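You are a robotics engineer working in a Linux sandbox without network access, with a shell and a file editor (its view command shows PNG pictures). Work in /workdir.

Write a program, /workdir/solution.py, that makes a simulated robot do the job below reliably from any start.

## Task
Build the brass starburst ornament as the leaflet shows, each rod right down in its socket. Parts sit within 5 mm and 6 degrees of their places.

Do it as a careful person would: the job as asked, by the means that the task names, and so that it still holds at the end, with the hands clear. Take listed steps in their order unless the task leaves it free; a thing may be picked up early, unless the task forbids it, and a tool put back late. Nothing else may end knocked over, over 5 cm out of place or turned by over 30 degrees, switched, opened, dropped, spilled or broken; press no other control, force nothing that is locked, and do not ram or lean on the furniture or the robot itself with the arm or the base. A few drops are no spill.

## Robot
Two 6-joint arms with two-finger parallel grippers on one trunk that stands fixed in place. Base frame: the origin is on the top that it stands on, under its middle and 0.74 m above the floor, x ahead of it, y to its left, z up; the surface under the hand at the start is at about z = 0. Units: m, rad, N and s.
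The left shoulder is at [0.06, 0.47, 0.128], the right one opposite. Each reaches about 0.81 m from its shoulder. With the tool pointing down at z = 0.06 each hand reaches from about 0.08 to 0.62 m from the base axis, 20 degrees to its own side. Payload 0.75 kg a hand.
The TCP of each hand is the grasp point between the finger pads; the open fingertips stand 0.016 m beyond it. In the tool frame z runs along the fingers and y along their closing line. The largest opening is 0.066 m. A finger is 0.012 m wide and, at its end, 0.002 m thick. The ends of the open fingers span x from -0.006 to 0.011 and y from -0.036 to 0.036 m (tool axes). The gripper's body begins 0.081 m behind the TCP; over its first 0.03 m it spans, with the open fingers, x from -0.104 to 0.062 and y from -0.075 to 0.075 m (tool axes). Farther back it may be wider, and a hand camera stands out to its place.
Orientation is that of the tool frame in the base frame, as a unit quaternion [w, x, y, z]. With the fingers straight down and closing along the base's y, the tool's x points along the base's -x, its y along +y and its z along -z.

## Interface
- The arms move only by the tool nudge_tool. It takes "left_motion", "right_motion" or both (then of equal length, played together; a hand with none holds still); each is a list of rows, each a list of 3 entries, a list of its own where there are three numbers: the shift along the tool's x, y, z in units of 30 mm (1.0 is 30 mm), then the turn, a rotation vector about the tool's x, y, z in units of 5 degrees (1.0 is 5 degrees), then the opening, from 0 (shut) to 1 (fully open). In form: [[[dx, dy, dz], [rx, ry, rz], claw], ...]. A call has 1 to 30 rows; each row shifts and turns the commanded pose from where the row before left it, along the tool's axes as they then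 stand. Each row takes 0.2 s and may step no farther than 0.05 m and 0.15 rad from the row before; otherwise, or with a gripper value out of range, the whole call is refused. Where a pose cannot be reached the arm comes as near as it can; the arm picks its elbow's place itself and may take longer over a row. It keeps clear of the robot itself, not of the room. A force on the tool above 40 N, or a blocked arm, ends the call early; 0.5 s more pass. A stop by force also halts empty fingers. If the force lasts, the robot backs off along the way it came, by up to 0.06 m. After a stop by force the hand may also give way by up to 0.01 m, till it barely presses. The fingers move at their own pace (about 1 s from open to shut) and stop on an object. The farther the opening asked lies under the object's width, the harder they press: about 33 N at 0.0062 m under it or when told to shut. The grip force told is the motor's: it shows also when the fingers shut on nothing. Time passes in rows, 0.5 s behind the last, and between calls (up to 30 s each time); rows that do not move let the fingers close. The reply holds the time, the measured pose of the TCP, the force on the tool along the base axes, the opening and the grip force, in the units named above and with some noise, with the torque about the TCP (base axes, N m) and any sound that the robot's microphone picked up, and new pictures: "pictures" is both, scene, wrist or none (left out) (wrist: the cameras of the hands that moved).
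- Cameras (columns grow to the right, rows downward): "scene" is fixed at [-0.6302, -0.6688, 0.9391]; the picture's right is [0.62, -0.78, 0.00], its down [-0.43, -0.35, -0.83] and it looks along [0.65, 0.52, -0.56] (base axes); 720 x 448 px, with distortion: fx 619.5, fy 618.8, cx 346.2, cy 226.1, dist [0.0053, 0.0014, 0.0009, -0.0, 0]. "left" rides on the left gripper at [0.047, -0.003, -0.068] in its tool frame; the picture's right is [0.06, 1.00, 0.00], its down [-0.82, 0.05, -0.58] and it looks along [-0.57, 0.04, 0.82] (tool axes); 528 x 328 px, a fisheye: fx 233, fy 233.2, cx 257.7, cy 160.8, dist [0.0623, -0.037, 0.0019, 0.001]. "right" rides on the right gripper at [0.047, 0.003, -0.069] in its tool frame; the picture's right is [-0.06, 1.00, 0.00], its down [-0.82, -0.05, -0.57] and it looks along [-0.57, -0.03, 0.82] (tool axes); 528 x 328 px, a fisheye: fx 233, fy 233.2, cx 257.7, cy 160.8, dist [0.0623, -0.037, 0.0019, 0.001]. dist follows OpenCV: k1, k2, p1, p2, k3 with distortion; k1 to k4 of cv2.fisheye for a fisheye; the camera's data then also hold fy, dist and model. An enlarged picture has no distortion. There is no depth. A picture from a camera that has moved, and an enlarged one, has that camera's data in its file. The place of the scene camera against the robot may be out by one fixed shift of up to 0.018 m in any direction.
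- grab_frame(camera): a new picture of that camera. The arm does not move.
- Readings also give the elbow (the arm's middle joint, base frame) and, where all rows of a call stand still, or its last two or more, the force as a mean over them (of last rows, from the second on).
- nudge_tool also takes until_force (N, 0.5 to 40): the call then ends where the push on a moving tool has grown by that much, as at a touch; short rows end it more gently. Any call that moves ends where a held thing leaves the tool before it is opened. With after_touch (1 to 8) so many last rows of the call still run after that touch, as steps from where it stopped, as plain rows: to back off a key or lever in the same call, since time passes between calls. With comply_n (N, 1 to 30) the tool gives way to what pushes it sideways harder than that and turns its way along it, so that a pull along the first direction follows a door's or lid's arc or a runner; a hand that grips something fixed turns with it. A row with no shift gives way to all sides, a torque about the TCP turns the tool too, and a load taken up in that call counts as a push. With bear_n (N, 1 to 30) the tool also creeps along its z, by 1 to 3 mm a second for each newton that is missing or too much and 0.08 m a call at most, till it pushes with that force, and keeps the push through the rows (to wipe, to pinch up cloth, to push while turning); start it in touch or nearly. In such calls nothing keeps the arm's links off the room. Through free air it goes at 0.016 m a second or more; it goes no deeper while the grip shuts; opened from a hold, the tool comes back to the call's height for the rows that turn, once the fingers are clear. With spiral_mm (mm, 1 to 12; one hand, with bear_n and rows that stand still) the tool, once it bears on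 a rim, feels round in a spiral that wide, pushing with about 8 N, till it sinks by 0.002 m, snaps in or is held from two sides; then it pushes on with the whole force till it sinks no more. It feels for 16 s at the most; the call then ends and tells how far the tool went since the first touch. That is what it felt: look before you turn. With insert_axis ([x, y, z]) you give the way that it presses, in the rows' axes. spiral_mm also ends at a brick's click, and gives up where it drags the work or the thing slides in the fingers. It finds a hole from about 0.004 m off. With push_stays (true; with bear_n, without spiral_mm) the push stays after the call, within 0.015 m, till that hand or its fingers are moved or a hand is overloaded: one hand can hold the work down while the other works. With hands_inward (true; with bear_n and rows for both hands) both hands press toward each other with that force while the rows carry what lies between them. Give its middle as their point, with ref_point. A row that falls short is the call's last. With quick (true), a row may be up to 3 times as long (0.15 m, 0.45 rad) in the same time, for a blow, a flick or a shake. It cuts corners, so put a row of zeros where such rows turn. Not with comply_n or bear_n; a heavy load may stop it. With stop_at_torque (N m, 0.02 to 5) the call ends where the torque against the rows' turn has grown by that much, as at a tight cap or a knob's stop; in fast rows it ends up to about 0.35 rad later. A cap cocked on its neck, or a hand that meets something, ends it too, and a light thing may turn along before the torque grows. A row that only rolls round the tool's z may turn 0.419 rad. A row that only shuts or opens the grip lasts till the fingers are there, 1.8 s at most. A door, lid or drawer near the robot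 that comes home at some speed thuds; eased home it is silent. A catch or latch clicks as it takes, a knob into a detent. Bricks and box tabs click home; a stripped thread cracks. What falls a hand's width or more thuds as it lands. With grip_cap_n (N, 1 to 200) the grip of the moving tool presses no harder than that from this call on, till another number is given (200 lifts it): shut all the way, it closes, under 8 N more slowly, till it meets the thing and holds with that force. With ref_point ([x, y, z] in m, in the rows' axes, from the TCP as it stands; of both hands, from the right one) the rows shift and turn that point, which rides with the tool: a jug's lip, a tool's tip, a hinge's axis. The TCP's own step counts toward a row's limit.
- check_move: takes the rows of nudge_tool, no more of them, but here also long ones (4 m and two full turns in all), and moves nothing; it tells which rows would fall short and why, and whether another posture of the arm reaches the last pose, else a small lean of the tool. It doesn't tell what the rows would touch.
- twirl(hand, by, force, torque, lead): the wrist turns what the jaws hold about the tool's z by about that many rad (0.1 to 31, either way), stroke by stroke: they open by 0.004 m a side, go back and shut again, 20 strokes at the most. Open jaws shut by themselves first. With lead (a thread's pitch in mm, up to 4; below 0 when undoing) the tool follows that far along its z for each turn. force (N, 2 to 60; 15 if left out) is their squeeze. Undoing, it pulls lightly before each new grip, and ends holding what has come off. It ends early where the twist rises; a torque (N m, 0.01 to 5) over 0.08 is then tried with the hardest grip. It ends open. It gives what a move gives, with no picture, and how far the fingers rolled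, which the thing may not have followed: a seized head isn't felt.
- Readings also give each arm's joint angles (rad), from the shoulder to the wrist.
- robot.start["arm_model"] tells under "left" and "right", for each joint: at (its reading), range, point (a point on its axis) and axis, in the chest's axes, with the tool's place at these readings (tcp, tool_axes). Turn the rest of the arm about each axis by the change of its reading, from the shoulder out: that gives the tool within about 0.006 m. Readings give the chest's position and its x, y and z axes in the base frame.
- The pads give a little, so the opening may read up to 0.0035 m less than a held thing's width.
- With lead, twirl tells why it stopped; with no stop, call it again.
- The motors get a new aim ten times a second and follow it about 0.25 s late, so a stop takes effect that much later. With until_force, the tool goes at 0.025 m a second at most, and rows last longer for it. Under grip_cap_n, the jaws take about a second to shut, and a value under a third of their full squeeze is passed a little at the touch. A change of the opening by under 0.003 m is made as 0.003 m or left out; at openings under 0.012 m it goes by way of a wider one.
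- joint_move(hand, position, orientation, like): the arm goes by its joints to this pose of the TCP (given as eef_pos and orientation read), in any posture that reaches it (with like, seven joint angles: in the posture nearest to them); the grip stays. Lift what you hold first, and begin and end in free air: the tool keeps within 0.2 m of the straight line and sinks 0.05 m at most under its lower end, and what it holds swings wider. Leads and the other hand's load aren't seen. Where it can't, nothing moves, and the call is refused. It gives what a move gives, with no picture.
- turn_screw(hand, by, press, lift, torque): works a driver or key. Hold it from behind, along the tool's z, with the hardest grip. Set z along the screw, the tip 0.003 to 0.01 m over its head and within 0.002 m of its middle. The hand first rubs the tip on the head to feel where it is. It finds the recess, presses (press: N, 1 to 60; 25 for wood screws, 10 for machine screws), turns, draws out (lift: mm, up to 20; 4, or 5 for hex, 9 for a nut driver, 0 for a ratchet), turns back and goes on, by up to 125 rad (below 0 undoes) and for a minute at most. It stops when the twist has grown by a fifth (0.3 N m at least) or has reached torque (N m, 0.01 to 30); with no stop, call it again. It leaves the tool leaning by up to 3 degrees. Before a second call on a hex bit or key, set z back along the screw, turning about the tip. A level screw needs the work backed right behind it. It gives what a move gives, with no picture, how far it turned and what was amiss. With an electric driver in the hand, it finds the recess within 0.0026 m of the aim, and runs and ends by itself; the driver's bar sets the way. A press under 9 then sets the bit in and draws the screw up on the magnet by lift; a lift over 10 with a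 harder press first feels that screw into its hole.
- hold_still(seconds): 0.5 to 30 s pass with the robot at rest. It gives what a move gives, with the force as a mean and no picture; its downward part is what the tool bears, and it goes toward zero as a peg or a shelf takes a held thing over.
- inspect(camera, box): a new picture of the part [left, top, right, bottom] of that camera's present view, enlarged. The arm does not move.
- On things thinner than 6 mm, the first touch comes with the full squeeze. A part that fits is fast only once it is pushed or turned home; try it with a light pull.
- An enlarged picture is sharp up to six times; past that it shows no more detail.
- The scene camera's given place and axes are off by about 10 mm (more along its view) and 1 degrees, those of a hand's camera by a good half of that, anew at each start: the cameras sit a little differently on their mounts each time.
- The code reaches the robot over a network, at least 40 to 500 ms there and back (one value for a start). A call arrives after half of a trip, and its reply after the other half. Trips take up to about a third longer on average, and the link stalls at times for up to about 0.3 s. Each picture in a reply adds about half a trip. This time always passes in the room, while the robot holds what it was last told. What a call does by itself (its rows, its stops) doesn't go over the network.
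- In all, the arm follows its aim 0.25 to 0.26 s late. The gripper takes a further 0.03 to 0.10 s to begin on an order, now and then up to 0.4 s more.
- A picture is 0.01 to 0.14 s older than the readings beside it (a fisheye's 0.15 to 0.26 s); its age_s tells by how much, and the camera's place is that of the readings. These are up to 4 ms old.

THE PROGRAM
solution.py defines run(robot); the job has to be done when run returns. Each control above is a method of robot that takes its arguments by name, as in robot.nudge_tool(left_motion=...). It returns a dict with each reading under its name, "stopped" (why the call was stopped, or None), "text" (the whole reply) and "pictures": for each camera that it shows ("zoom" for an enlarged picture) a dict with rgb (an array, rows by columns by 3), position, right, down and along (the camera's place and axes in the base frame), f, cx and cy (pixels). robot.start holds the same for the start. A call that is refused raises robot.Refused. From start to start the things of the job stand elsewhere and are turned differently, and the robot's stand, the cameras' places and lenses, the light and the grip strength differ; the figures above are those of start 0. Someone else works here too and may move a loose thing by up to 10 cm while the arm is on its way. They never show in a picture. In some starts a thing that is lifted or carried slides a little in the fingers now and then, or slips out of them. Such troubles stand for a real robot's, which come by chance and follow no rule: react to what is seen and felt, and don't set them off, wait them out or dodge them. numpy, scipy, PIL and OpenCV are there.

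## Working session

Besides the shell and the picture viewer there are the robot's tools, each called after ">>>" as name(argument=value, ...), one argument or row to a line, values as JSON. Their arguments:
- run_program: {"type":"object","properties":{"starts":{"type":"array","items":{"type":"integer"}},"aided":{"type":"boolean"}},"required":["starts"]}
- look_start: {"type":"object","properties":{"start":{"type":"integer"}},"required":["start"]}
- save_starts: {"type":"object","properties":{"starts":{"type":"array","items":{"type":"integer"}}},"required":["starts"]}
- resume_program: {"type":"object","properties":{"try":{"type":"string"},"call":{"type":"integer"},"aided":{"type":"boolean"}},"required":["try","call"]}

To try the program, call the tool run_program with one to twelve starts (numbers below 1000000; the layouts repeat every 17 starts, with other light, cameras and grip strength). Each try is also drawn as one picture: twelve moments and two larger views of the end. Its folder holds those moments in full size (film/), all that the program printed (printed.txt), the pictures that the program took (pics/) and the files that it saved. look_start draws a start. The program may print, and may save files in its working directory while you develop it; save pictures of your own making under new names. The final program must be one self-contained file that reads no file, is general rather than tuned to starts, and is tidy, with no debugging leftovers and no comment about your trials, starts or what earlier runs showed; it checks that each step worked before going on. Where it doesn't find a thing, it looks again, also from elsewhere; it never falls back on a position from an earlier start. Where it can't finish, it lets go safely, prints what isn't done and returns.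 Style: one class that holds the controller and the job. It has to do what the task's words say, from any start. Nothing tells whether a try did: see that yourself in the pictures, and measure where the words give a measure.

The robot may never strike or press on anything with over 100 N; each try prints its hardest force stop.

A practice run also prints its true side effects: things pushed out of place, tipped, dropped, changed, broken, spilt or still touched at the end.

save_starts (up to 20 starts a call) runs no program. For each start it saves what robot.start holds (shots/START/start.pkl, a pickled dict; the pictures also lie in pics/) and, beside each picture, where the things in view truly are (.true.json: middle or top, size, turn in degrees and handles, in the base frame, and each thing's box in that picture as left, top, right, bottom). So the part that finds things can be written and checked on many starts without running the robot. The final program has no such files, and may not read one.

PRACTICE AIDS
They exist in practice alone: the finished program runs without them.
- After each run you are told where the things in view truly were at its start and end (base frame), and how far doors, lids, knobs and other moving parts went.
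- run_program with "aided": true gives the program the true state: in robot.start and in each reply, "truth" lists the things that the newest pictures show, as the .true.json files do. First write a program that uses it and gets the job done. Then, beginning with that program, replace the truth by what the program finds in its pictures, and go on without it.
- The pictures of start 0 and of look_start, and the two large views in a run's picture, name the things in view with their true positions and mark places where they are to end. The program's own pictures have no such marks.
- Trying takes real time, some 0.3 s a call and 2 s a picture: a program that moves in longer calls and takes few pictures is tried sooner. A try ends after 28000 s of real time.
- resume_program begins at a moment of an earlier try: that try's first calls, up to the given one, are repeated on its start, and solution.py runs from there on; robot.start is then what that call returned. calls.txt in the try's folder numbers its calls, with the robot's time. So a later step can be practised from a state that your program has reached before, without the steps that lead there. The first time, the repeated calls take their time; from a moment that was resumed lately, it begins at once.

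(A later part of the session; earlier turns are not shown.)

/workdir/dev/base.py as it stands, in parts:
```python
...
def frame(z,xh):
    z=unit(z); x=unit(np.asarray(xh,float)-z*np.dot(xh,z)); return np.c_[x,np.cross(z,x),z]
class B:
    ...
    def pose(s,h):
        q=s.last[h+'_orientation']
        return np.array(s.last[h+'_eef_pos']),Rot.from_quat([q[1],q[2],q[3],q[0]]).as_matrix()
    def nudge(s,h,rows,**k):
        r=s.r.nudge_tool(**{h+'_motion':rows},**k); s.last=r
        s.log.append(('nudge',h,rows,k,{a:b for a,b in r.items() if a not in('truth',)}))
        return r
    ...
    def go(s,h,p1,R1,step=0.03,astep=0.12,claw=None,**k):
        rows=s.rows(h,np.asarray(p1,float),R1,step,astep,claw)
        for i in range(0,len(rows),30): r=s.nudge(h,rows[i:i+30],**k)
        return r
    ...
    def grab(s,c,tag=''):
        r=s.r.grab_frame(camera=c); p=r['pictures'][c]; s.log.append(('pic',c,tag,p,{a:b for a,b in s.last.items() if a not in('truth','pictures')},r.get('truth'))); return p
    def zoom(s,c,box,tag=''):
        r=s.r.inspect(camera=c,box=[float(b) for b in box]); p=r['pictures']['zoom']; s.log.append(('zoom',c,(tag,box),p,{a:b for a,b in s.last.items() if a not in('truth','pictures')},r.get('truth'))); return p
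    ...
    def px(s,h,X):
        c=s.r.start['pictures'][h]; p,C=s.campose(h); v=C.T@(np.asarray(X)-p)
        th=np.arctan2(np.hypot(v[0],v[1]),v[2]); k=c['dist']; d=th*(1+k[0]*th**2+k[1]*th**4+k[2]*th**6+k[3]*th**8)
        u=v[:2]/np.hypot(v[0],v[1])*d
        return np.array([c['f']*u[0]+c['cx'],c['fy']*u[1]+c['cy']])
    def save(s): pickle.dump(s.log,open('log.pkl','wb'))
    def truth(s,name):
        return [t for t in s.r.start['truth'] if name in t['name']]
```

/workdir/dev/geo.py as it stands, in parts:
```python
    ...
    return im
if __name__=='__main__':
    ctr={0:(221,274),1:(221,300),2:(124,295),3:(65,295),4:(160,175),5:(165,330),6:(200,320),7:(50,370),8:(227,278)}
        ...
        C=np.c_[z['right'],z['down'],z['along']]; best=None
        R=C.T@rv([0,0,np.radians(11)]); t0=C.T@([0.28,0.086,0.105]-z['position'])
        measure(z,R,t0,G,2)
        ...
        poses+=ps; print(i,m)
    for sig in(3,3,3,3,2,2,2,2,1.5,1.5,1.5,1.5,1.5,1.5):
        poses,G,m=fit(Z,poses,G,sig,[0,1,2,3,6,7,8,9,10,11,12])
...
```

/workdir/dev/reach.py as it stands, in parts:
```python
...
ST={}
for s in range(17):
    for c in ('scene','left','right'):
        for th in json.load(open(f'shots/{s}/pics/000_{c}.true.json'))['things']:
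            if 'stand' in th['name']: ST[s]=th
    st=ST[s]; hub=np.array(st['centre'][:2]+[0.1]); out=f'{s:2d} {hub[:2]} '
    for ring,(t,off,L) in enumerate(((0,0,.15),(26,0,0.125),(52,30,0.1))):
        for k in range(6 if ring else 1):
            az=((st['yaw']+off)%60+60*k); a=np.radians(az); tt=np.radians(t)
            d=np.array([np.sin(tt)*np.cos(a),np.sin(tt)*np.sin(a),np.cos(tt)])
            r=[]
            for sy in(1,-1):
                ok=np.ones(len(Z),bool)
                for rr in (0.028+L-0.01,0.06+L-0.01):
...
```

View /workdir/dev/v.png

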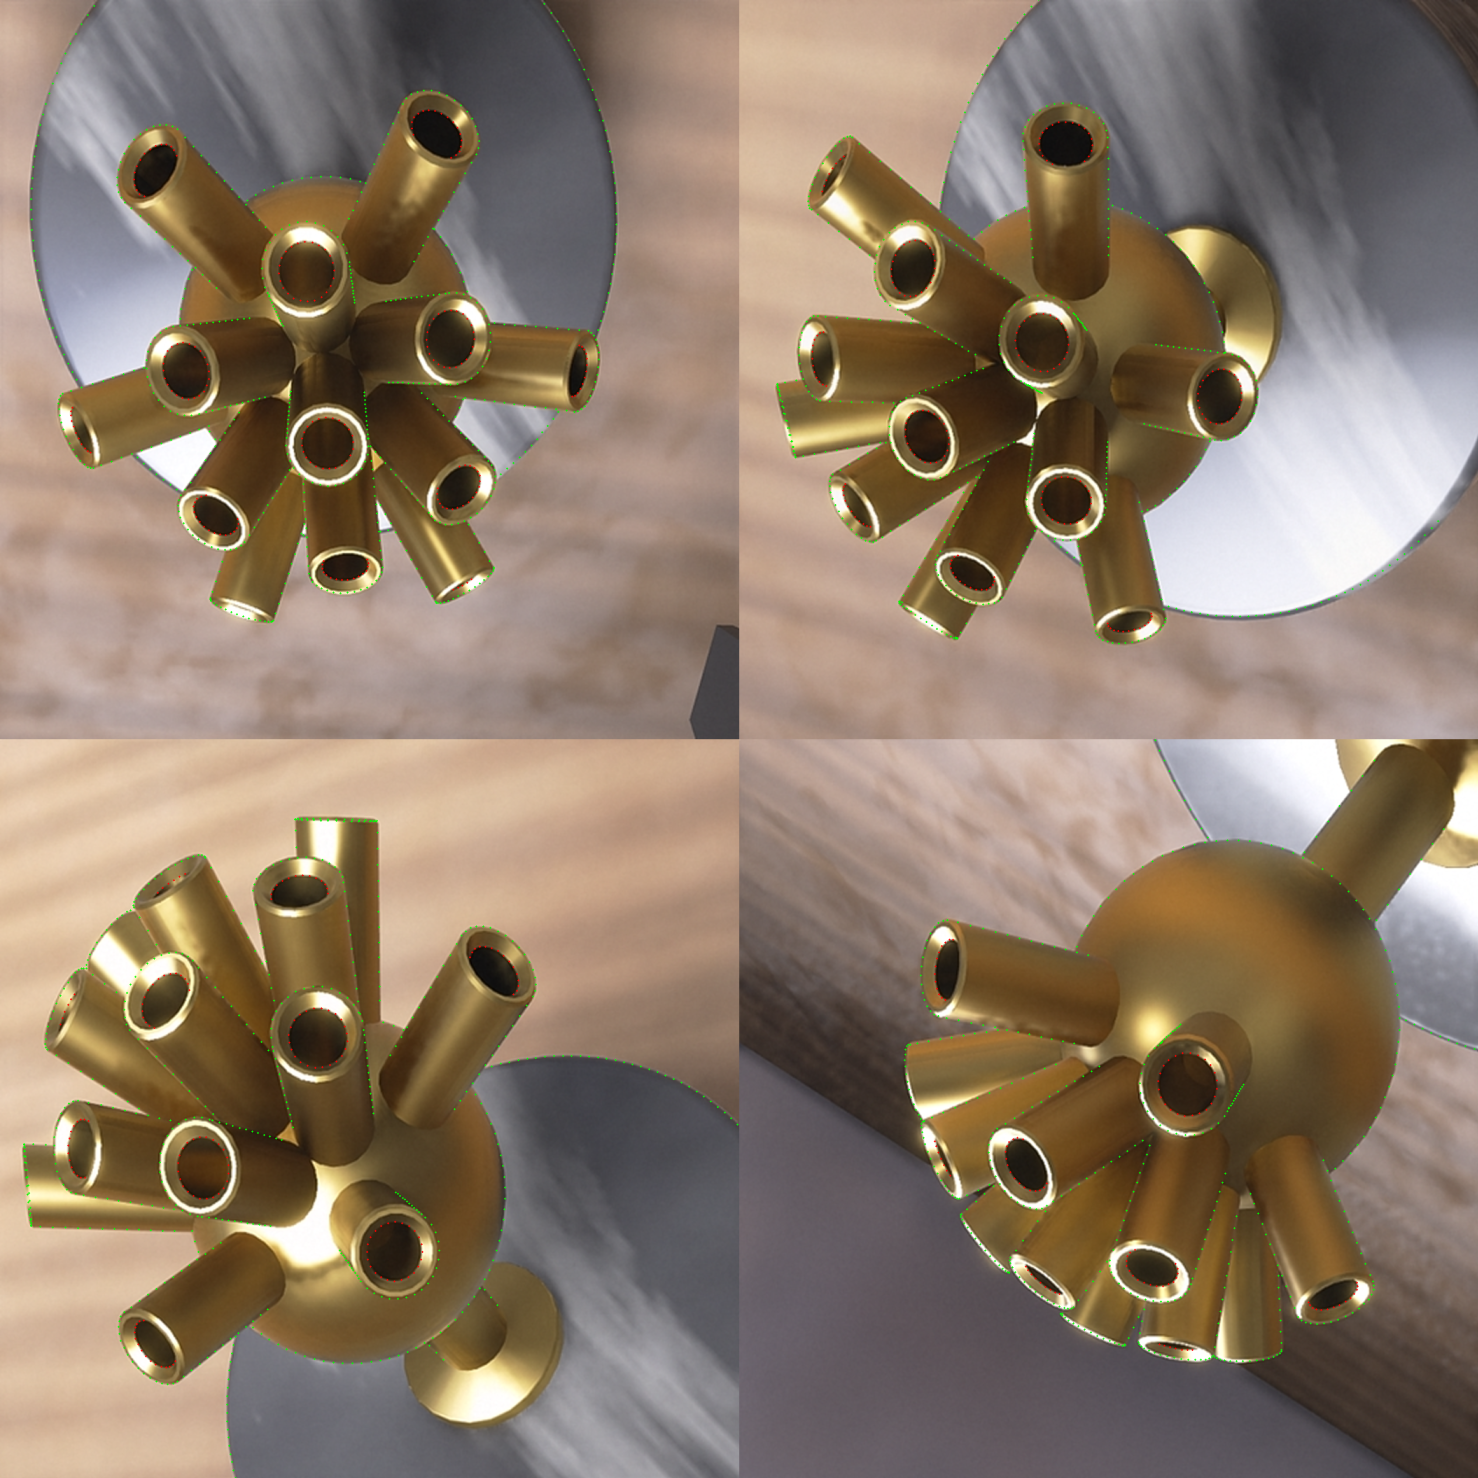

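```bash
cd /workdir; cat dev/base.py > solution.py; cat >> solution.py <<'E'
def run(robot):
    b=B(robot)
    for h,sy in(('left',1),('right',-1)):
        R=frame([0,0,-1],[-1,0,0])
        b.go(h,[0.25,0.2*sy,0.3],R)
        for c in (1,0.5,0.22,0):
            b.claw[h]=c; b.nudge(h,[[[0,0,0],[0,0,0],c]]*6); print(h,c,b.last[h+'_grip_width'])
            b.zoom(h,[130,60,390,230] if c>.4 else [190,90,330,230],'fingers')
        b.grab(h,'shut')
        b.claw[h]=1
        blk=np.array([t['centre'] for t in b.truth('block') if t['centre'][1]*sy>0] or [[0.3,0.33*sy,0]])[0]
        P=np.array([blk[0]-0.02,blk[1],0.24]); b.go(h,P,R); b.grab(h,'block')
        u=b.px(h,blk+[0,0,.07]); b.zoom(h,[u[0]-130,0,u[0]+130,160],'block')
        rods=[t for t in b.truth('gold' if sy>0 else 'black') if t['centre'][1]*sy>0]
        c=np.array(rods[0]['centre']); top=rods[0]['foot_top_z'][1]
        P=np.array([c[0],c[1],top+0.04]); b.go(h,P,R); b.go(h,P,R); b.zoom(h,[190,20,330,160],'over'); b.grab(h,'over')
        b.go(h,[0.25,0.25*sy,0.3],R)
    b.save()
E
```

```text
(no output)
```

>>> run_program(
  starts=[0,2,8,13],
  aided=true,
)

```text
start 0: the program ran to its end; ended at 31 s after 36 calls; force stops 0; side effects: none; picture: runs/005_start0/film.png
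truly, at the start (base frame, m): starburst stand middle [0.221, 0.103, 0.076], turned -165.0 degrees; long gold-tipped rod middle [0.328, 0.365, 0.083], turned -107.0 degrees; black-tipped rod middle [0.287, 0.436, 0.071], turned -107.0 degrees; black-tipped rod middle [0.254, 0.329, 0.071], turned -107.0 degrees; black-tipped rod middle [0.295, 0.258, 0.071], turned -107.0 degrees; black-tipped rod middle [0.28, -0.298, 0.071], turned -90.0 degrees; black-tipped rod middle [0.34, -0.241, 0.071], turned -90.0 degrees; black-tipped rod middle [0.34, -0.353, 0.071], turned -90.0 degrees; short white-tipped rod middle [0.27, 0.383, 0.058], turned -107.0 degrees; short white-tipped rod middle [0.344, 0.419, 0.058], turned -107.0 degrees; short white-tipped rod middle [0.311, 0.312, 0.058], turned -107.0 degrees; short white-tipped rod middle [0.28, -0.242, 0.058], turned -90.0 degrees; short white-tipped rod middle [0.281, -0.41, 0.058], turned -90.0 degrees; short white-tipped rod middle [0.34, -0.297, 0.058], turned -90.0 degrees; oak rod block middle [0.291, 0.347, 0.02], turned -107.0 degrees; oak rod block middle [0.31, -0.325, 0.02], turned -90.0 degrees
truly, at the end (base frame, m): starburst stand middle [0.221, 0.103, 0.076], turned -165.0 degrees; long gold-tipped rod middle [0.328, 0.365, 0.083], turned -107.0 degrees; black-tipped rod middle [0.287, 0.436, 0.071], turned -107.0 degrees; black-tipped rod middle [0.254, 0.329, 0.071], turned -107.0 degrees; black-tipped rod middle [0.295, 0.258, 0.071], turned -107.0 degrees; black-tipped rod middle [0.28, -0.298, 0.071], turned -90.0 degrees; black-tipped rod middle [0.34, -0.241, 0.071], turned -90.0 degrees; black-tipped rod middle [0.34, -0.353, 0.071], turned -90.0 degrees; short white-tipped rod middle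 [0.27, 0.383, 0.058], turned -107.0 degrees; short white-tipped rod middle [0.344, 0.419, 0.058], turned -107.0 degrees; short white-tipped rod middle [0.311, 0.312, 0.058], turned -107.0 degrees; short white-tipped rod middle [0.28, -0.242, 0.058], turned -90.0 degrees; short white-tipped rod middle [0.281, -0.41, 0.058], turned -90.0 degrees; short white-tipped rod middle [0.34, -0.297, 0.058], turned -90.0 degrees; oak rod block middle [0.31, -0.325, 0.02], turned -90.0 degrees; oak rod block middle [0.291, 0.347, 0.02], turned -107.0 degrees
left 1 0.0659
left 0.5 0.0331
left 0.22 0.015
left 0 0.0
right 1 0.0659
right 0.5 0.0331
right 0.22 0.015
right 0 0.0

start 2: the program ran to its end; ended at 41 s after 36 calls; force stops 0; side effects: none; picture: runs/005_start2/film.png
truly, at the start (base frame, m): starburst stand middle [0.173, 0.061, 0.076], turned -97.0 degrees; long gold-tipped rod middle [0.267, 0.359, 0.083], turned -85.0 degrees; black-tipped rod middle [0.202, 0.409, 0.071], turned -85.0 degrees; black-tipped rod middle [0.213, 0.298, 0.071], turned -85.0 degrees; black-tipped rod middle [0.278, 0.248, 0.071], turned -85.0 degrees; black-tipped rod middle [0.23, -0.314, 0.071], turned -102.0 degrees; black-tipped rod middle [0.3, -0.272, 0.071], turned -102.0 degrees; black-tipped rod middle [0.277, -0.382, 0.071], turned -102.0 degrees; short white-tipped rod middle [0.207, 0.354, 0.058], turned -85.0 degrees; short white-tipped rod middle [0.262, 0.415, 0.058], turned -85.0 degrees; short white-tipped rod middle [0.273, 0.304, 0.058], turned -85.0 degrees; short white-tipped rod middle [0.241, -0.26, 0.058], turned -102.0 degrees; short white-tipped rod middle [0.288, -0.327, 0.058], turned -102.0 degrees; starburst leaflet middle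 [0.476, 0.362, 0.133], turned -101.0 degrees; oak rod block middle [0.24, 0.329, 0.02], turned -85.0 degrees; oak rod block middle [0.253, -0.348, 0.02], turned -102.0 degrees
truly, at the end (base frame, m): starburst stand middle [0.173, 0.061, 0.076], turned -97.0 degrees; long gold-tipped rod middle [0.267, 0.359, 0.083], turned -85.0 degrees; black-tipped rod middle [0.202, 0.409, 0.071], turned -85.0 degrees; black-tipped rod middle [0.213, 0.298, 0.071], turned -85.0 degrees; black-tipped rod middle [0.278, 0.248, 0.071], turned -85.0 degrees; black-tipped rod middle [0.23, -0.314, 0.071], turned -102.0 degrees; black-tipped rod middle [0.3, -0.272, 0.071], turned -102.0 degrees; black-tipped rod middle [0.277, -0.382, 0.071], turned -102.0 degrees; short white-tipped rod middle [0.207, 0.354, 0.058], turned -85.0 degrees; short white-tipped rod middle [0.262, 0.415, 0.058], turned -85.0 degrees; short white-tipped rod middle [0.273, 0.304, 0.058], turned -85.0 degrees; short white-tipped rod middle [0.241, -0.26, 0.058], turned -102.0 degrees; short white-tipped rod middle [0.206, -0.424, 0.058], turned -102.0 degrees; short white-tipped rod middle [0.288, -0.327, 0.058], turned -102.0 degrees; oak rod block middle [0.24, 0.329, 0.02], turned -85.0 degrees; oak rod block middle [0.253, -0.348, 0.02], turned -102.0 degrees
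left 1 0.0661
left 0.5 0.0329
left 0.22 0.0149
left 0 0.0
right 1 0.0661
right 0.5 0.0329
right 0.22 0.0149
right 0 0.0

start 8: the program ran to its end; ended at 37 s after 36 calls; force stops 0; side effects: none; picture: runs/005_start8/film.png
truly, at the start (base frame, m): starburst stand middle [0.22, 0.094, 0.076], turned -132.0 degrees; long gold-tipped rod middle [0.303, 0.346, 0.083], turned -88.0 degrees; black-tipped rod middle [0.241, 0.4, 0.071], turned -88.0 degrees; black-tipped rod middle [0.244, 0.288, 0.071], turned -88.0 degrees; black-tipped rod middle [0.306, 0.234, 0.071], turned -88.0 degrees; black-tipped rod middle [0.22, -0.295, 0.071], turned -97.0 degrees; black-tipped rod middle [0.287, -0.247, 0.071], turned -97.0 degrees; black-tipped rod middle [0.273, -0.358, 0.071], turned -97.0 degrees; short white-tipped rod middle [0.243, 0.344, 0.058], turned -88.0 degrees; short white-tipped rod middle [0.301, 0.402, 0.058], turned -88.0 degrees; short white-tipped rod middle [0.304, 0.29, 0.058], turned -88.0 degrees; short white-tipped rod middle [0.227, -0.239, 0.058], turned -97.0 degrees; short white-tipped rod middle [0.206, -0.406, 0.058], turned -97.0 degrees; short white-tipped rod middle [0.28, -0.302, 0.058], turned -97.0 degrees; oak rod block middle [0.274, 0.317, 0.02], turned -88.0 degrees; starburst leaflet middle [0.47, 0.394, 0.133], turned -93.0 degrees
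truly, at the end (base frame, m): starburst stand middle [0.22, 0.094, 0.076], turned -132.0 degrees; long gold-tipped rod middle [0.303, 0.346, 0.083], turned -88.0 degrees; black-tipped rod middle [0.241, 0.4, 0.071], turned -88.0 degrees; black-tipped rod middle [0.244, 0.288, 0.071], turned -88.0 degrees; black-tipped rod middle [0.306, 0.234, 0.071], turned -88.0 degrees; black-tipped rod middle [0.22, -0.295, 0.071], turned -97.0 degrees; black-tipped rod middle [0.287, -0.247, 0.071], turned -97.0 degrees; black-tipped rod middle [0.273, -0.358, 0.071], turned -97.0 degrees; short white-tipped rod middle [0.243, 0.344, 0.058], turned -88.0 degrees; short white-tipped rod middle [0.301, 0.402, 0.058], turned -88.0 degrees; short white-tipped rod middle [0.304, 0.29, 0.058], turned -88.0 degrees; short white-tipped rod middle [0.227, -0.239, 0.058], turned -97.0 degrees; short white-tipped rod middle [0.206, -0.406, 0.058], turned -97.0 degrees; short white-tipped rod middle [0.28, -0.302, 0.058], turned -97.0 degrees; oak rod block middle [0.274, 0.317, 0.02], turned -88.0 degrees; oak rod block middle [0.246, -0.326, 0.02], turned -97.0 degrees
left 1 0.0659
left 0.5 0.0329
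left 0.22 0.0152
left 0 0.0
right 1 0.0659
right 0.5 0.0329
right 0.22 0.0152
right 0 0.0

start 13: the program ran to its end; ended at 37 s after 36 calls; force stops 0; side effects: none; picture: runs/005_start13/film.png
truly, at the start (base frame, m): starburst stand middle [0.284, 0.097, 0.076], turned -133.0 degrees; long gold-tipped rod middle [0.332, 0.356, 0.083], turned -113.0 degrees; black-tipped rod middle [0.299, 0.431, 0.071], turned -113.0 degrees; black-tipped rod middle [0.255, 0.328, 0.071], turned -113.0 degrees; black-tipped rod middle [0.288, 0.253, 0.071], turned -113.0 degrees; black-tipped rod middle [0.28, -0.314, 0.071], turned -73.0 degrees; black-tipped rod middle [0.321, -0.244, 0.071], turned -73.0 degrees; black-tipped rod middle [0.353, -0.351, 0.071], turned -73.0 degrees; short white-tipped rod middle [0.277, 0.379, 0.058], turned -113.0 degrees; short white-tipped rod middle [0.354, 0.407, 0.058], turned -113.0 degrees; short white-tipped rod middle [0.31, 0.304, 0.058], turned -113.0 degrees; short white-tipped rod middle [0.264, -0.261, 0.058], turned -73.0 degrees; short white-tipped rod middle [0.312, -0.422, 0.058], turned -73.0 degrees; short white-tipped rod middle [0.337, -0.297, 0.058], turned -73.0 degrees; oak rod block middle [0.293, 0.342, 0.02], turned -113.0 degrees; starburst leaflet middle [0.56, 0.4, 0.133], turned -87.0 degrees
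truly, at the end (base frame, m): starburst stand middle [0.284, 0.097, 0.076], turned -133.0 degrees; long gold-tipped rod middle [0.332, 0.356, 0.083], turned -113.0 degrees; black-tipped rod middle [0.299, 0.431, 0.071], turned -113.0 degrees; black-tipped rod middle [0.255, 0.328, 0.071], turned -113.0 degrees; black-tipped rod middle [0.288, 0.253, 0.071], turned -113.0 degrees; black-tipped rod middle [0.28, -0.314, 0.071], turned -73.0 degrees; black-tipped rod middle [0.321, -0.244, 0.071], turned -73.0 degrees; black-tipped rod middle [0.353, -0.351, 0.071], turned -73.0 degrees; short white-tipped rod middle [0.277, 0.379, 0.058], turned -113.0 degrees; short white-tipped rod middle [0.354, 0.407, 0.058], turned -113.0 degrees; short white-tipped rod middle [0.31, 0.304, 0.058], turned -113.0 degrees; short white-tipped rod middle [0.264, -0.261, 0.058], turned -73.0 degrees; short white-tipped rod middle [0.312, -0.422, 0.058], turned -73.0 degrees; short white-tipped rod middle [0.337, -0.297, 0.058], turned -73.0 degrees; oak rod block middle [0.293, 0.342, 0.02], turned -113.0 degrees; oak rod block middle [0.317, -0.333, 0.02], turned -73.0 degrees
left 1 0.066
left 0.5 0.0328
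left 0.22 0.0152
left 0 0.0
right 1 0.066
right 0.5 0.0328
right 0.22 0.0152
right 0 0.0
```

```bash
cd /workdir; python3 -c "
import pickle,cv2,numpy as np
L=pickle.load(open('runs/005_start0/log.pkl','rb'))
P=[l[3] for l in L if l[0] in('zoom','pic')]
print([(p['rgb'].shape[:2],p['f'],p['cx'],p['cy']) for p in P[:9]])
def pad(p):
    a=np.zeros((528,528,3),np.uint8); r=p['rgb'][:,:,::-1]; a[:r.shape[0],:r.shape[1]]=r; return a
a=[pad(p) for p in P[:9]]
cv2.imwrite('dev/v.png',np.vstack([np.hstack(a[i:i+3]) for i in (0,3,6)]))"
```

```text
[((528, 528), 403.7, 258.0, 298.5), ((528, 528), 403.7, 258.0, 298.5), ((528, 528), 833.3, 254.6, 267.0), ((528, 528), 833.3, 254.6, 267.0), ((328, 528), 233.0, 257.7, 160.8), ((328, 528), 233.0, 257.7, 160.8), ((528, 528), 358.5, 254.7, 428.8), ((528, 528), 759.9, 254.8, 530.3), ((328, 528), 233.0, 257.7, 160.8)]
```

View /workdir/dev/v.png

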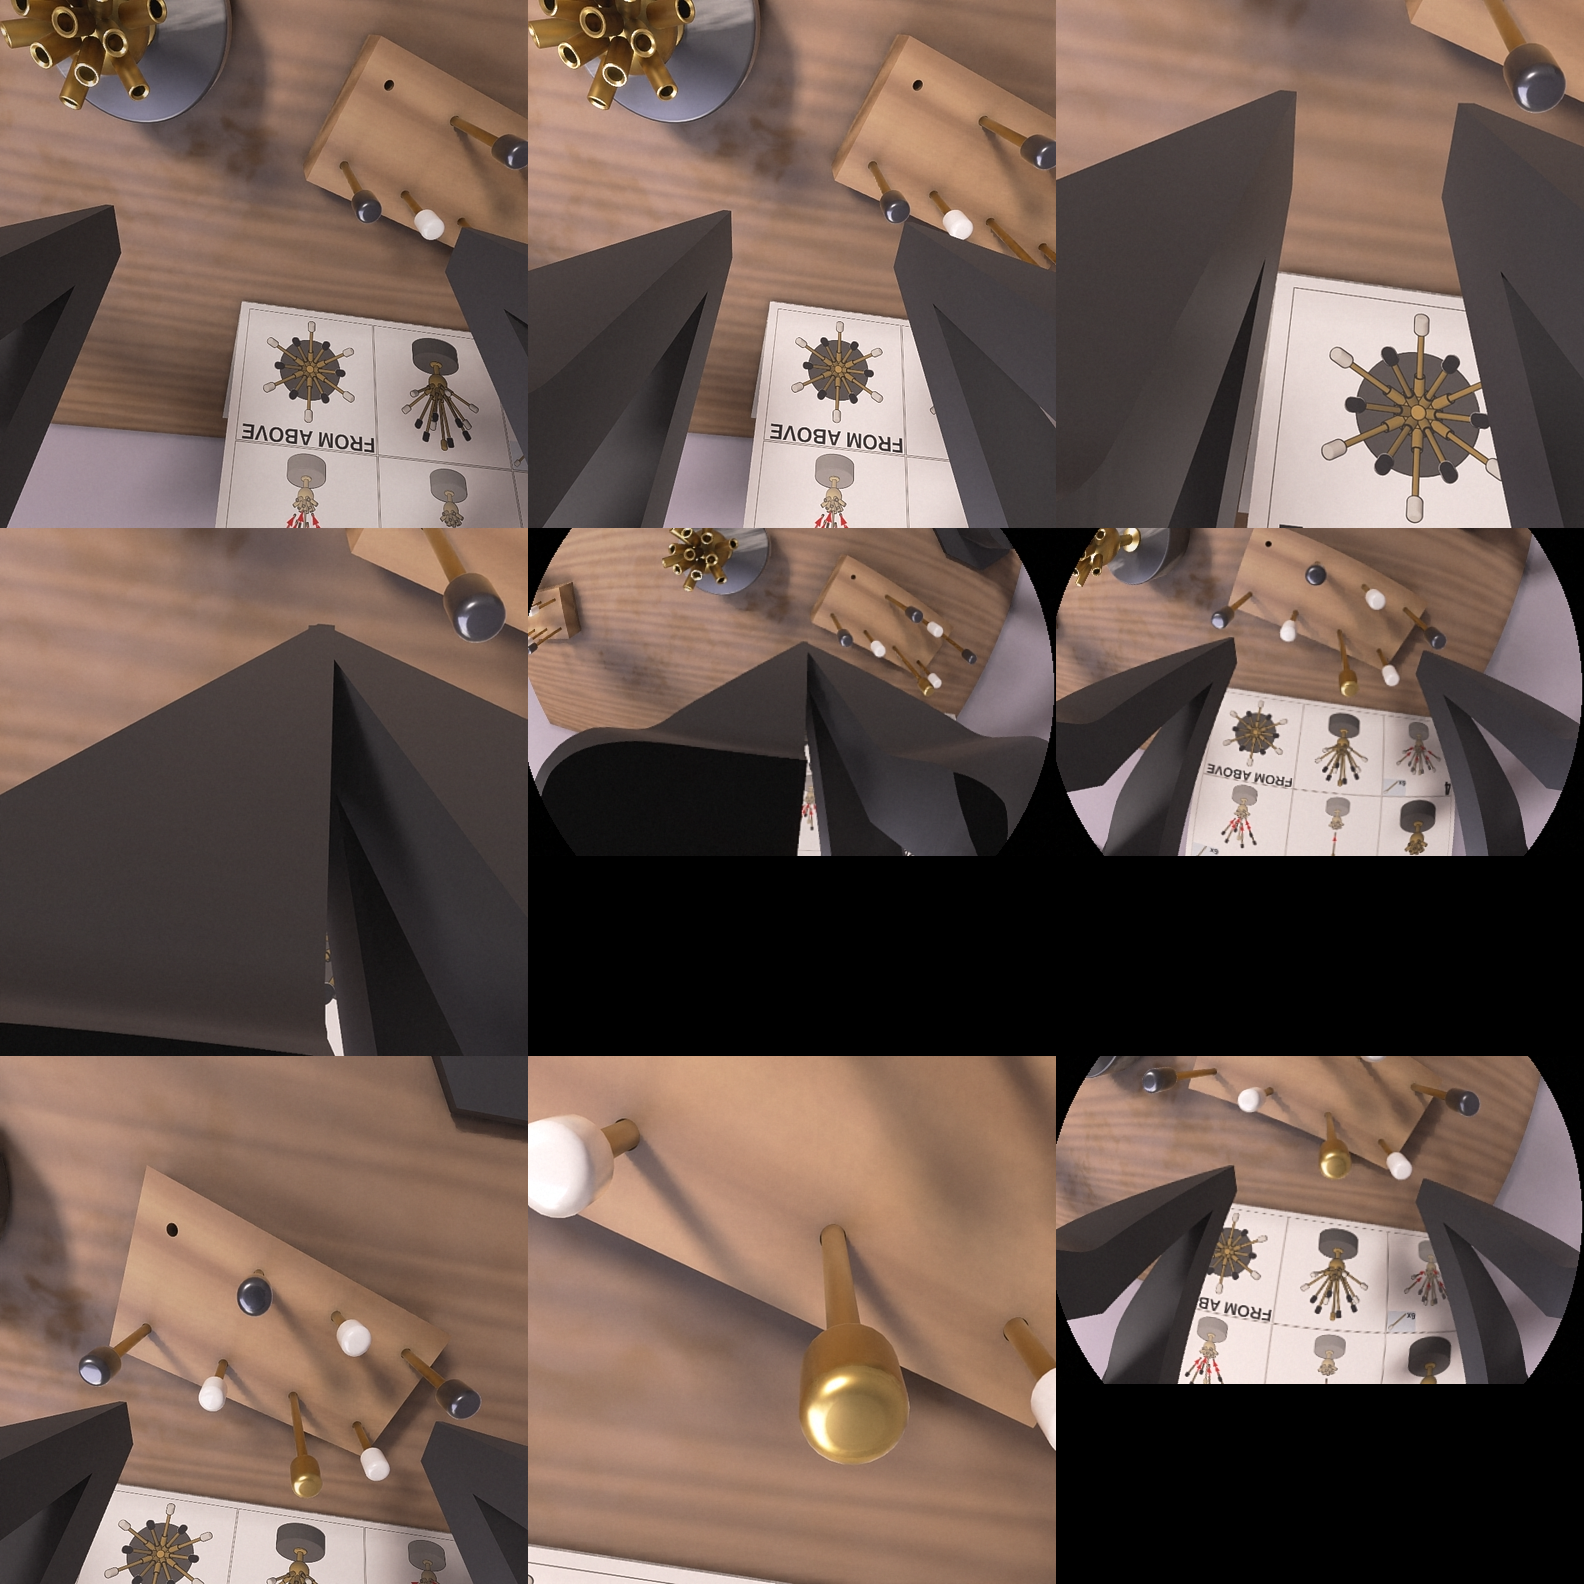

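```bash
cd /workdir; cat > dev/vis.py <<'E'
import cv2
import numpy as np
from scipy.spatial.transform import Rotation

UP = np.array([0.0, 0.0, 1.0])

def unit(v):
    v = np.asarray(v, float)
    return v / (np.linalg.norm(v, axis=-1, keepdims=True) + 1e-12)

def turn(v):
    return Rotation.from_rotvec(np.array(v, float)).as_matrix()

def turn_of(R):
    return Rotation.from_matrix(np.array(R[:3, :3])).as_rotvec()

def pose(R=np.eye(3), p=(0, 0, 0)):
    T = np.eye(4)
    T[:3, :3], T[:3, 3] = R, p
    return T

def inv(T):
    return pose(T[:3, :3].T, -T[:3, :3].T @ T[:3, 3])

def apply(T, X):
    return np.asarray(X) @ T[:3, :3].T + T[:3, 3]

def frame(z, x_hint=(0.83, 0.55, 0.1)):
    z = unit(z)
    x = unit(np.asarray(x_hint, float) - z * np.dot(x_hint, z))
    return np.c_[x, np.cross(z, x), z]

def ring(axis, n):
    w = (np.arange(n) + 0.5) * 2 * np.pi / n
    return np.c_[np.cos(w), np.sin(w)] @ frame(axis)[:, :2].T

def view_of(picture):
    rgb = cv2.GaussianBlur(np.asarray(picture["rgb"], np.float32), (0, 0), 0.8)
    rgb = rgb * (110 / max(float(np.mean(rgb)), 30)) + 15
    root = 2 * np.sqrt(rgb)
    view = {k: picture.get(k) for k in ("f", "cx", "cy", "dist", "model")}
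    view.update(fy=picture.get("fy", picture["f"]), size=np.array(rgb.shape[1::-1]), log=np.log(rgb),
                gx=cv2.Sobel(root, -1, 1, 0) / 8, gy=cv2.Sobel(root, -1, 0, 1) / 8)
    return view

def project(view, Y):
    Y = np.asarray(Y)
    if view.get("model") == "fisheye":
        r = np.hypot(Y[..., 0], Y[..., 1]) + 1e-12
        t = np.arctan2(r, Y[..., 2])
        scale = t * np.polyval(np.r_[view["dist"][::-1], 1], np.minimum(t, 1.3) ** 2) / r
    else:
        scale = 1 / np.maximum(Y[..., 2], 1e-3)
    return Y[..., :2] * scale[..., None] * [view["f"], view["fy"]] + [view["cx"], view["cy"]]

def in_view(view, px, margin=3):
    return ((px > margin) & (px < view["size"] - 1 - margin)).all(-1)

def sample(image, px):
    return cv2.remap(image, np.asarray(px, np.float32), None, cv2.INTER_LINEAR, borderMode=cv2.BORDER_REPLICATE)

def edge(X, along, out, sign=0.0):
    """Outline points as rows: place, tangent, outward normal, and +1 where the outside is brighter."""
    return np.c_[X, np.broadcast_to(along, X.shape), np.broadcast_to(out, X.shape), np.full(len(X), sign)]

def side_outline(eye, origin, axis, radius, stations):
    e = eye - origin - axis * np.dot(eye - origin, axis)
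    k = min(radius / (np.linalg.norm(e) + 1e-9), 1)
    normals = [unit(e) * k + s * np.cross(axis, unit(e)) * np.sqrt(1 - k * k) for s in (1, -1)]
    return np.vstack([edge(origin + np.outer(stations, axis) + radius * n, axis, n) for n in normals])

def end_outline(eye, centre, axis, radius, fillet, n):
    u = ring(axis, n)
    core = centre - axis * fillet + u * (radius - fillet)
    across, ahead = ((eye - core) * u).sum(1), (eye - core) @ axis
    out = unit(u * abs(ahead)[:, None] + np.outer(abs(across), axis))
    return edge(core + fillet * out, np.cross(axis, u), out)[across * ahead < 0]

def ray_hits(X, eye, cylinders):
    """For each point and cylinder (origin, axis, length, radius): does it stand between point and eye?"""
    A, U, length, radius = cylinders[:, :3], cylinders[:, 3:6], cylinders[:, 6], cylinders[:, 7]
    V = eye - X
    pa, va = X @ U.T - (A * U).sum(1), V @ U.T
    va = np.where(abs(va) < 1e-12, 1e-12, va)
    a = (V * V).sum(1)[:, None] - va ** 2 + 1e-15
    b = (X * V).sum(1)[:, None] - V @ A.T - pa * va
    c = (X * X).sum(1)[:, None] - 2 * X @ A.T + (A * A).sum(1) - pa ** 2 - radius ** 2
    root = np.sqrt(np.maximum(b * b - a * c, 0))
    s0, s1 = -pa / va, (length - pa) / va
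    enter = np.maximum(np.maximum((-b - root) / a, np.minimum(s0, s1)), 0)
    leave = np.minimum(np.minimum((-b + root) / a, np.maximum(s0, s1)), 1)
    return enter < leave

def trace(view, T, E):
    """Pixels and outward picture normals of outline points, for the thing's pose T in the camera."""
    Y = apply(T, E[:, :3])
    px = project(view, Y)
    t = unit(project(view, Y + 1e-4 * E[:, 3:6] @ T[:3, :3].T) - px)
    n = np.c_[t[:, 1], -t[:, 0]]
    out = project(view, Y + 1e-4 * E[:, 6:9] @ T[:3, :3].T) - px
    return Y, px, n * np.where((out * n).sum(1) < 0, -1, 1)[:, None]

def contrast(view, px, n, sign, offsets):
    q = px[:, None] + offsets[None, :, None] * n[:, None]
    g = sample(view["gx"], q) * n[:, None, :1] + sample(view["gy"], q) * n[:, None, 1:]
    light = g.mean(2)
    hue = np.linalg.norm(g - light[..., None], axis=2)
    return np.where(sign[:, None] > 0, np.maximum(light, 0) * 1.5, np.hypot(light, 2 * hue))

def measure(view, T, E, sigma):
    Y, px, n = trace(view, T, E)
    s = np.linspace(-2.5 * sigma, 2.5 * sigma, int(max(21, 7 * sigma)))
    e = contrast(view, px, n, E[:, 9], s)
    w = (e / (1 + e / 1.5)) ** 3 * np.exp(-0.5 * (s / sigma) ** 2) + 1e-9
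    w /= w.sum(1, keepdims=True)
    shift = w @ s
    spread = w @ s ** 2 - shift ** 2
    weight = np.minimum((w * e).sum(1) / 0.35, 1) ** 2 / (1 + 2 * spread / sigma ** 2) * in_view(view, px)
    return Y, px, n, shift, weight

def fit(view, outline, T, prior, information, sigmas):
    """Pulls the pose T (thing in camera) onto the picture's edges; gives it with its information matrix."""
    H = information
    for sigma in sigmas:
        E = outline(T)
        if len(E) < 10:
            break
        Y, px, n, shift, weight = measure(view, T, E, sigma)
        g = np.stack([((project(view, Y + 1e-5 * a) - px) * n).sum(1) / 1e-5 for a in np.eye(3)], 1)
        J = np.c_[np.cross(Y - T[:3, 3], g), g]
        off = np.r_[turn_of(T[:3, :3] @ prior[:3, :3].T), T[:3, 3] - prior[:3, 3]]
        step = np.zeros(6)
        for _ in range(3):
            w = weight / (1 + ((shift - J @ step) / (0.6 * sigma)) ** 2) / sigma ** 2
            H = J.T @ (J * w[:, None]) + information
            step = np.linalg.solve(H, 1.25 * J.T @ (w * shift) - information @ off)
        T = pose(turn(step[:3]) @ T[:3, :3], T[:3, 3] + step[3:])
    return T, H

def support(view, T, E):
    """For each outline point in view, whether the picture has an edge right there."""
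    _, px, n = trace(view, T, E)
    s = np.arange(-5, 5.1, 0.5)
    e = contrast(view, px, n, E[:, 9], s)
    near, far = e[:, abs(s) <= 1].max(1), e[:, abs(s) >= 2.5].mean(1)
    peak = abs(s[abs(s) <= 2.5][e[:, abs(s) <= 2.5].argmax(1)]) <= 1
    return (peak & (near > 0.1) & (near > 1.3 * far))[in_view(view, px)]

def doubt(angle, place):
    return np.diag(1 / np.r_[np.radians(angle) * np.ones(3), place * np.ones(3)] ** 2)
E
cat > dev/fing.py <<'E'
import sys; sys.path.insert(0,'dev')
from vis import *
import pickle
np.set_printoptions(precision=2,suppress=True,linewidth=200)
def tool(r,h):
    q=r[h+'_orientation']; return pose(Rotation.from_quat([*q[1:],q[0]]).as_matrix(),r[h+'_eef_pos'])
def cam(p): return pose(Rotation.from_matrix(np.c_[p['right'],p['down'],p['along']]).as_matrix(),p['position'])
def fingers(G,w):
    xa,xb,t,dx,dy,ex,y0=G; o=[]; z=0.016
    for s in(1,-1):
        y=s*(w/2+y0); A=np.array([xa,y,z]); B=np.array([xb,y,z]); C=A+[0,s*t,0]; D=C+[dx,s*dy,-0.025]; Ee=B+[ex,0,-0.03]
        for a,b,out,n in((A,B,[0,-s,.3],14),(A,C,[1,0,1],4),(C,D,[1,s,1],24),(B,Ee,[-1,-s,0],16)):
            o.append(edge(a+np.outer(np.linspace(.1,.9,n),b-a),unit(b-a),unit(out),1))
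    return np.vstack(o)
def show(p,v,T,E,k=1):
    im=cv2.resize(p['rgb'][:,:,::-1],None,fx=k,fy=k,interpolation=cv2.INTER_CUBIC)
    for q in trace(v,T,E)[1]: cv2.circle(im,tuple(np.round(q*k+(k-1)/2).astype(int)),1,(0,255,0),-1)
    return im
if __name__=='__main__':
    G=np.array([.006,-.006,.002,.008,.015,-.004,0]); sets=[]
    for s in(0,2,8,13):
        L=pickle.load(open(f'runs/005_start{s}/log.pkl','rb'))
        for h in('left','right'):
            Z=[l for l in L if l[0]=='zoom' and l[1]==h and l[2][0]=='fingers'][:3]
            T=inv(cam(Z[0][3]))@tool(Z[0][4],h); V=[(view_of(l[3]),l[4][h+'_grip_width'],l[3]) for l in Z]
            best=None
            v,w,_=V[1]; E=fingers(G,w)
            for dx in np.arange(-.012,.012,.001):
              for dy in np.arange(-.012,.012,.001):
                for dz in np.arange(-.009,.01,.003):
                    T1=T.copy(); T1[:3,3]+=[dx,dy,dz]; _,px,n=trace(v,T1,E); lg=v['log'][:,:,0]
                    sc=np.minimum(sample(lg,(px+5*n)[None])-sample(lg,(px-5*n)[None]),.6).mean()
                    if best is None or sc>best[0]: best=sc,T1
            sets.append([V,T,best[1]])
    for sig in(10,10,8,8,6,6,4,4,3,3,2,2,1.5,1.5,1.5):
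        n=6*len(sets)+7; H=np.zeros((n,n)); b=np.zeros(n); rr=[]
        for i,(V,T0,T) in enumerate(sets):
            for v,w,_ in V:
                E=fingers(G,w); Y,px,nn,sh,wt=measure(v,T,E,sig)
                g=np.stack([((project(v,Y+1e-5*a)-px)*nn).sum(1)/1e-5 for a in np.eye(3)],1)
                J=np.zeros((len(E),n)); J[:,6*i:6*i+6]=np.c_[np.cross(Y-T[:3,3],g),g]
                for k in range(7): J[:,n-7+k]=((trace(v,T,fingers(G+1e-5*np.eye(7)[k],w))[1]-px)*nn).sum(1)/1e-5
                wt=wt/(1+(sh/sig)**2)/sig**2; H+=J.T@(J*wt[:,None]); b+=J.T@(wt*sh); rr+=list(abs(sh))
            I=doubt(0.5,0.004); H[6*i:6*i+6,6*i:6*i+6]+=I; b[6*i:6*i+6]-=I@np.r_[turn_of(T[:3,:3]@T0[:3,:3].T),T[:3,3]-T0[:3,3]]
        H[-7:,-7:]+=np.eye(7)*1e4; x=np.linalg.solve(H,b); G=G+x[-7:]
        for i,S in enumerate(sets): S[2]=pose(turn(x[6*i:6*i+3])@S[2][:3,:3],S[2][:3,3]+x[6*i+3:6*i+6])
    print(G*1000,np.median(rr))
    for V,T0,T in sets: print(inv(T0)[:3,3]*1000,(inv(T)[:3,3]-inv(T0)[:3,3])*1000,np.degrees(turn_of(inv(T0)@T)),[support(v,T,fingers(G,w)).mean().round(2) for v,w,_ in V])
    cv2.imwrite('dev/v.png',np.hstack([show(sets[i][0][j][2],sets[i][0][j][0],sets[i][2],fingers(G,sets[i][0][j][1])) for i,j in((0,0),(3,1),(6,2))]))
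E
python3 dev/fing.py
```

```text
[10.64  0.82  1.54  4.96 11.11 -4.48  0.  ] 0.33923205252658173
[ 47.17  -3.38 -68.83] [-5.98 -5.07 13.27] [ 0.2  -0.13  0.52] [np.float64(0.77), np.float64(0.78), np.float64(0.72)]
[ 46.81   3.32 -68.63] [ 3.53 -3.92 -3.23] [-0.39  0.01  0.01] [np.float64(0.89), np.float64(0.84), np.float64(0.77)]
[ 46.9   -2.35 -68.72] [ 1.65 -2.3   5.26] [-0.36 -0.15  0.12] [np.float64(0.77), np.float64(0.7), np.float64(0.63)]
[ 47.1    2.27 -68.4 ] [1.8  3.26 1.43] [0.13 0.67 0.41] [np.float64(0.88), np.float64(0.82), np.float64(0.76)]
[ 46.44  -2.84 -68.46] [-2.96 -5.34  4.95] [-0.37  0.06  1.08] [np.float64(0.69), np.float64(0.22), np.float64(0.27)]
[ 47.53   3.01 -68.57] [-4.66 -4.49 -2.87] [ 0.11 -0.06  0.34] [np.float64(0.78), np.float64(0.85), np.float64(0.68)]
[ 46.72  -2.41 -68.67] [ 1.66 -1.59  3.43] [-0.07 -0.02  0.07] [np.float64(0.91), np.float64(0.68), np.float64(0.62)]
[ 47.28   2.03 -68.13] [5.1  4.46 4.89] [ 0.54 -0.18 -0.07] [np.float64(0.91), np.float64(0.78), np.float64(0.51)]
```

View /workdir/dev/v.png

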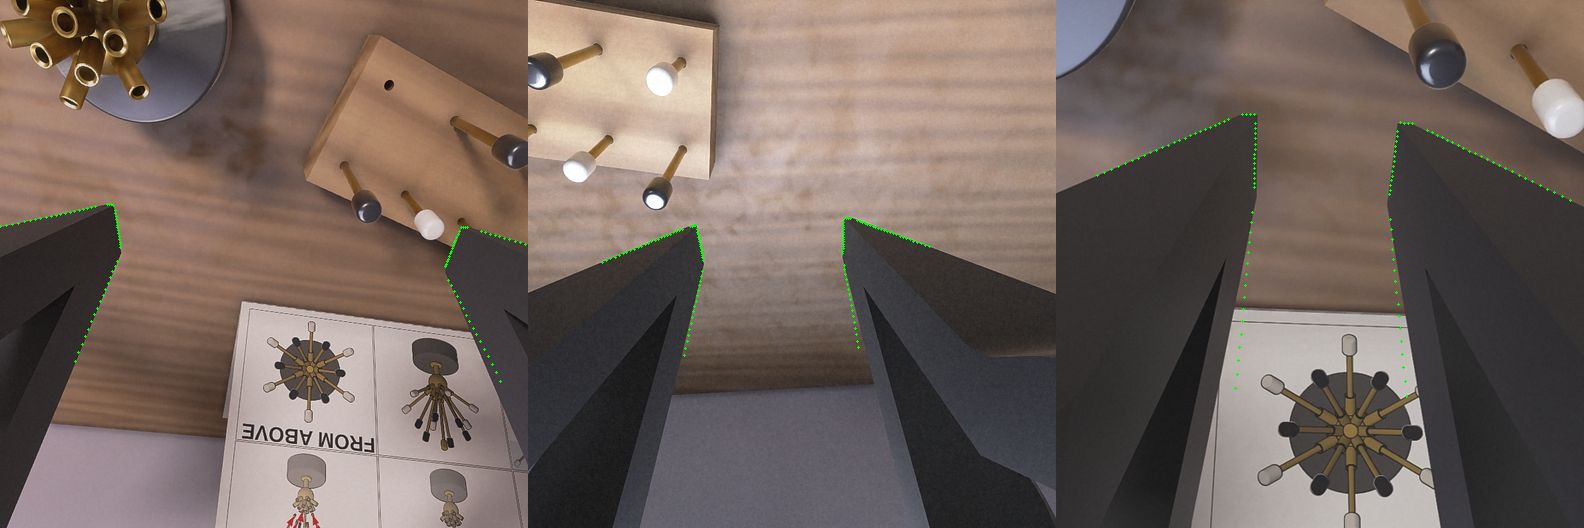

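```bash
cd /workdir; python3 - <<'E'
s=open('dev/fing.py').read()
s=s.replace("xa,xb,t,dx,dy,ex,y0=G","xa,xb,t,dx,dy,ex,y0,ey,zb=G").replace("B=np.array([xb,y,z])","B=np.array([xb,y,z+zb])").replace("B+[ex,0,-0.03]","B+[ex,s*ey,-0.03]")
s=s.replace("[.006,-.006,.002,.008,.015,-.004,0]","[.009,-.001,.0016,.005,.011,-.004,0,0.002,0]").replace("+7;","+9;").replace("range(7)","range(9)").replace("n-7+k","n-9+k").replace("np.eye(7)","np.eye(9)").replace("-7:","-9:")
s=s.replace("    for sig in(10,","""    for s in range(17):
        d=pickle.load(open(f'shots/{s}/start.pkl','rb'))
        for h in('left','right'):
            p=d['pictures'][h]; T=inv(cam(p))@tool(d,h); v=view_of(p); w=d[h+'_grip_width']; E=fingers(G,w); best=None
            for dx in np.arange(-.014,.014,.002):
              for dy in np.arange(-.014,.014,.002):
                for dz in np.arange(-.015,.016,.003):
                    T1=T.copy(); T1[:3,3]+=[dx,dy,dz]; _,px,n=trace(v,T1,E); lg=v['log'][:,:,0]
                    sc=np.minimum(sample(lg,(px+3*n)[None])-sample(lg,(px-3*n)[None]),.6).mean()
                    if best is None or sc>best[0]: best=sc,T1
            sets.append([[(v,w,p)],T,best[1]])
    for sig in(6,6,4,4,4,3,3,3,3,3,""").replace("10,8,8,6,6,4,4,3,3,2,2,1.5","2,2,2,2,1.5")
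s=s.replace("    for V,T0,T in sets: print(","    O=np.array([np.r_[(inv(T)[:3,3]-inv(T0)[:3,3])*1000,np.degrees(turn_of(inv(T0)@T)),support(V[0][0],T,fingers(G,V[0][1])).mean()] for V,T0,T in sets]); print(O[8:].mean(0),O[8:].std(0),abs(O).max(0)); print(O[8:,6]); print(O[[8,9,12,13,24,25,34,35]])\n    for V,T0,T in sets[:8]: print(").replace("[support(v,T,fingers(G,w)).mean().round(2) for v,w,_ in V]","np.array([support(v,T,fingers(G,w)).mean() for v,w,_ in V])").replace("print(inv(T0)[:3,3]*1000,","print(")
open('dev/fing.py','w').write(s)
E
python3 dev/fing.py
```

```text
[ 10.55   0.66   1.64   4.88  11.37 -10.59  -0.11   2.92  -0.18] 0.14484415174223403
[ 0.26 -0.36  1.87 -0.09  0.02  0.17  0.94] [4.49 3.14 6.58 0.2  0.08 0.41 0.09] [11.54  6.73 17.59  0.73  0.73  1.45  1.  ]
[0.98 1.   0.98 0.95 0.87 0.95 0.98 1.   1.   0.99 0.99 0.97 0.58 0.94 0.97 1.   0.91 0.72 0.89 0.98 0.8  0.99 1.   1.   0.92 0.97 0.99 1.   0.86 0.91 0.87 0.98 0.96 1.  ]
[[ -6.21  -4.33  13.45  -0.1   -0.05   0.23   0.98]
 [  2.94  -4.06  -2.89  -0.22   0.01   0.07   1.  ]
 [  1.25  -2.     6.11  -0.29   0.07   0.17   0.87]
 [  1.43   4.14   1.49  -0.11   0.22   0.34   0.95]
 [ -0.07  -2.14  -4.29   0.02  -0.04   0.21   0.91]
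 [-10.88  -3.48  17.19  -0.15  -0.     0.18   0.72]
 [  0.84  -1.76   3.7    0.09  -0.01  -0.03   0.99]
 [  4.86   5.18   5.82   0.15  -0.02  -0.12   1.  ]]
[-6.1  -4.95 13.67] [ 0.17 -0.06  0.44] [0.94 0.91 0.99]
[ 3.43 -3.28 -2.88] [-0.69  0.07 -0.16] [0.92 0.99 0.98]
[ 1.45 -2.19  5.75] [-0.41 -0.1   0.05] [0.85 0.93 0.7 ]
[1.67 3.26 1.82] [0.1  0.73 0.44] [0.96 0.97 0.97]
[-5.36 -3.19  6.17] [ 0.59 -0.61 -1.33] [0.56 0.53 0.37]
[-10.25  -1.2   13.33] [-0.57 -0.41 -0.7 ] [0.53 0.53 0.53]
[ 1.55 -1.72  3.72] [-0.01  0.03  0.09] [0.99 0.88 0.92]
[5.13 4.21 5.15] [ 0.64 -0.06  0.06] [0.98 0.99 0.95]
```

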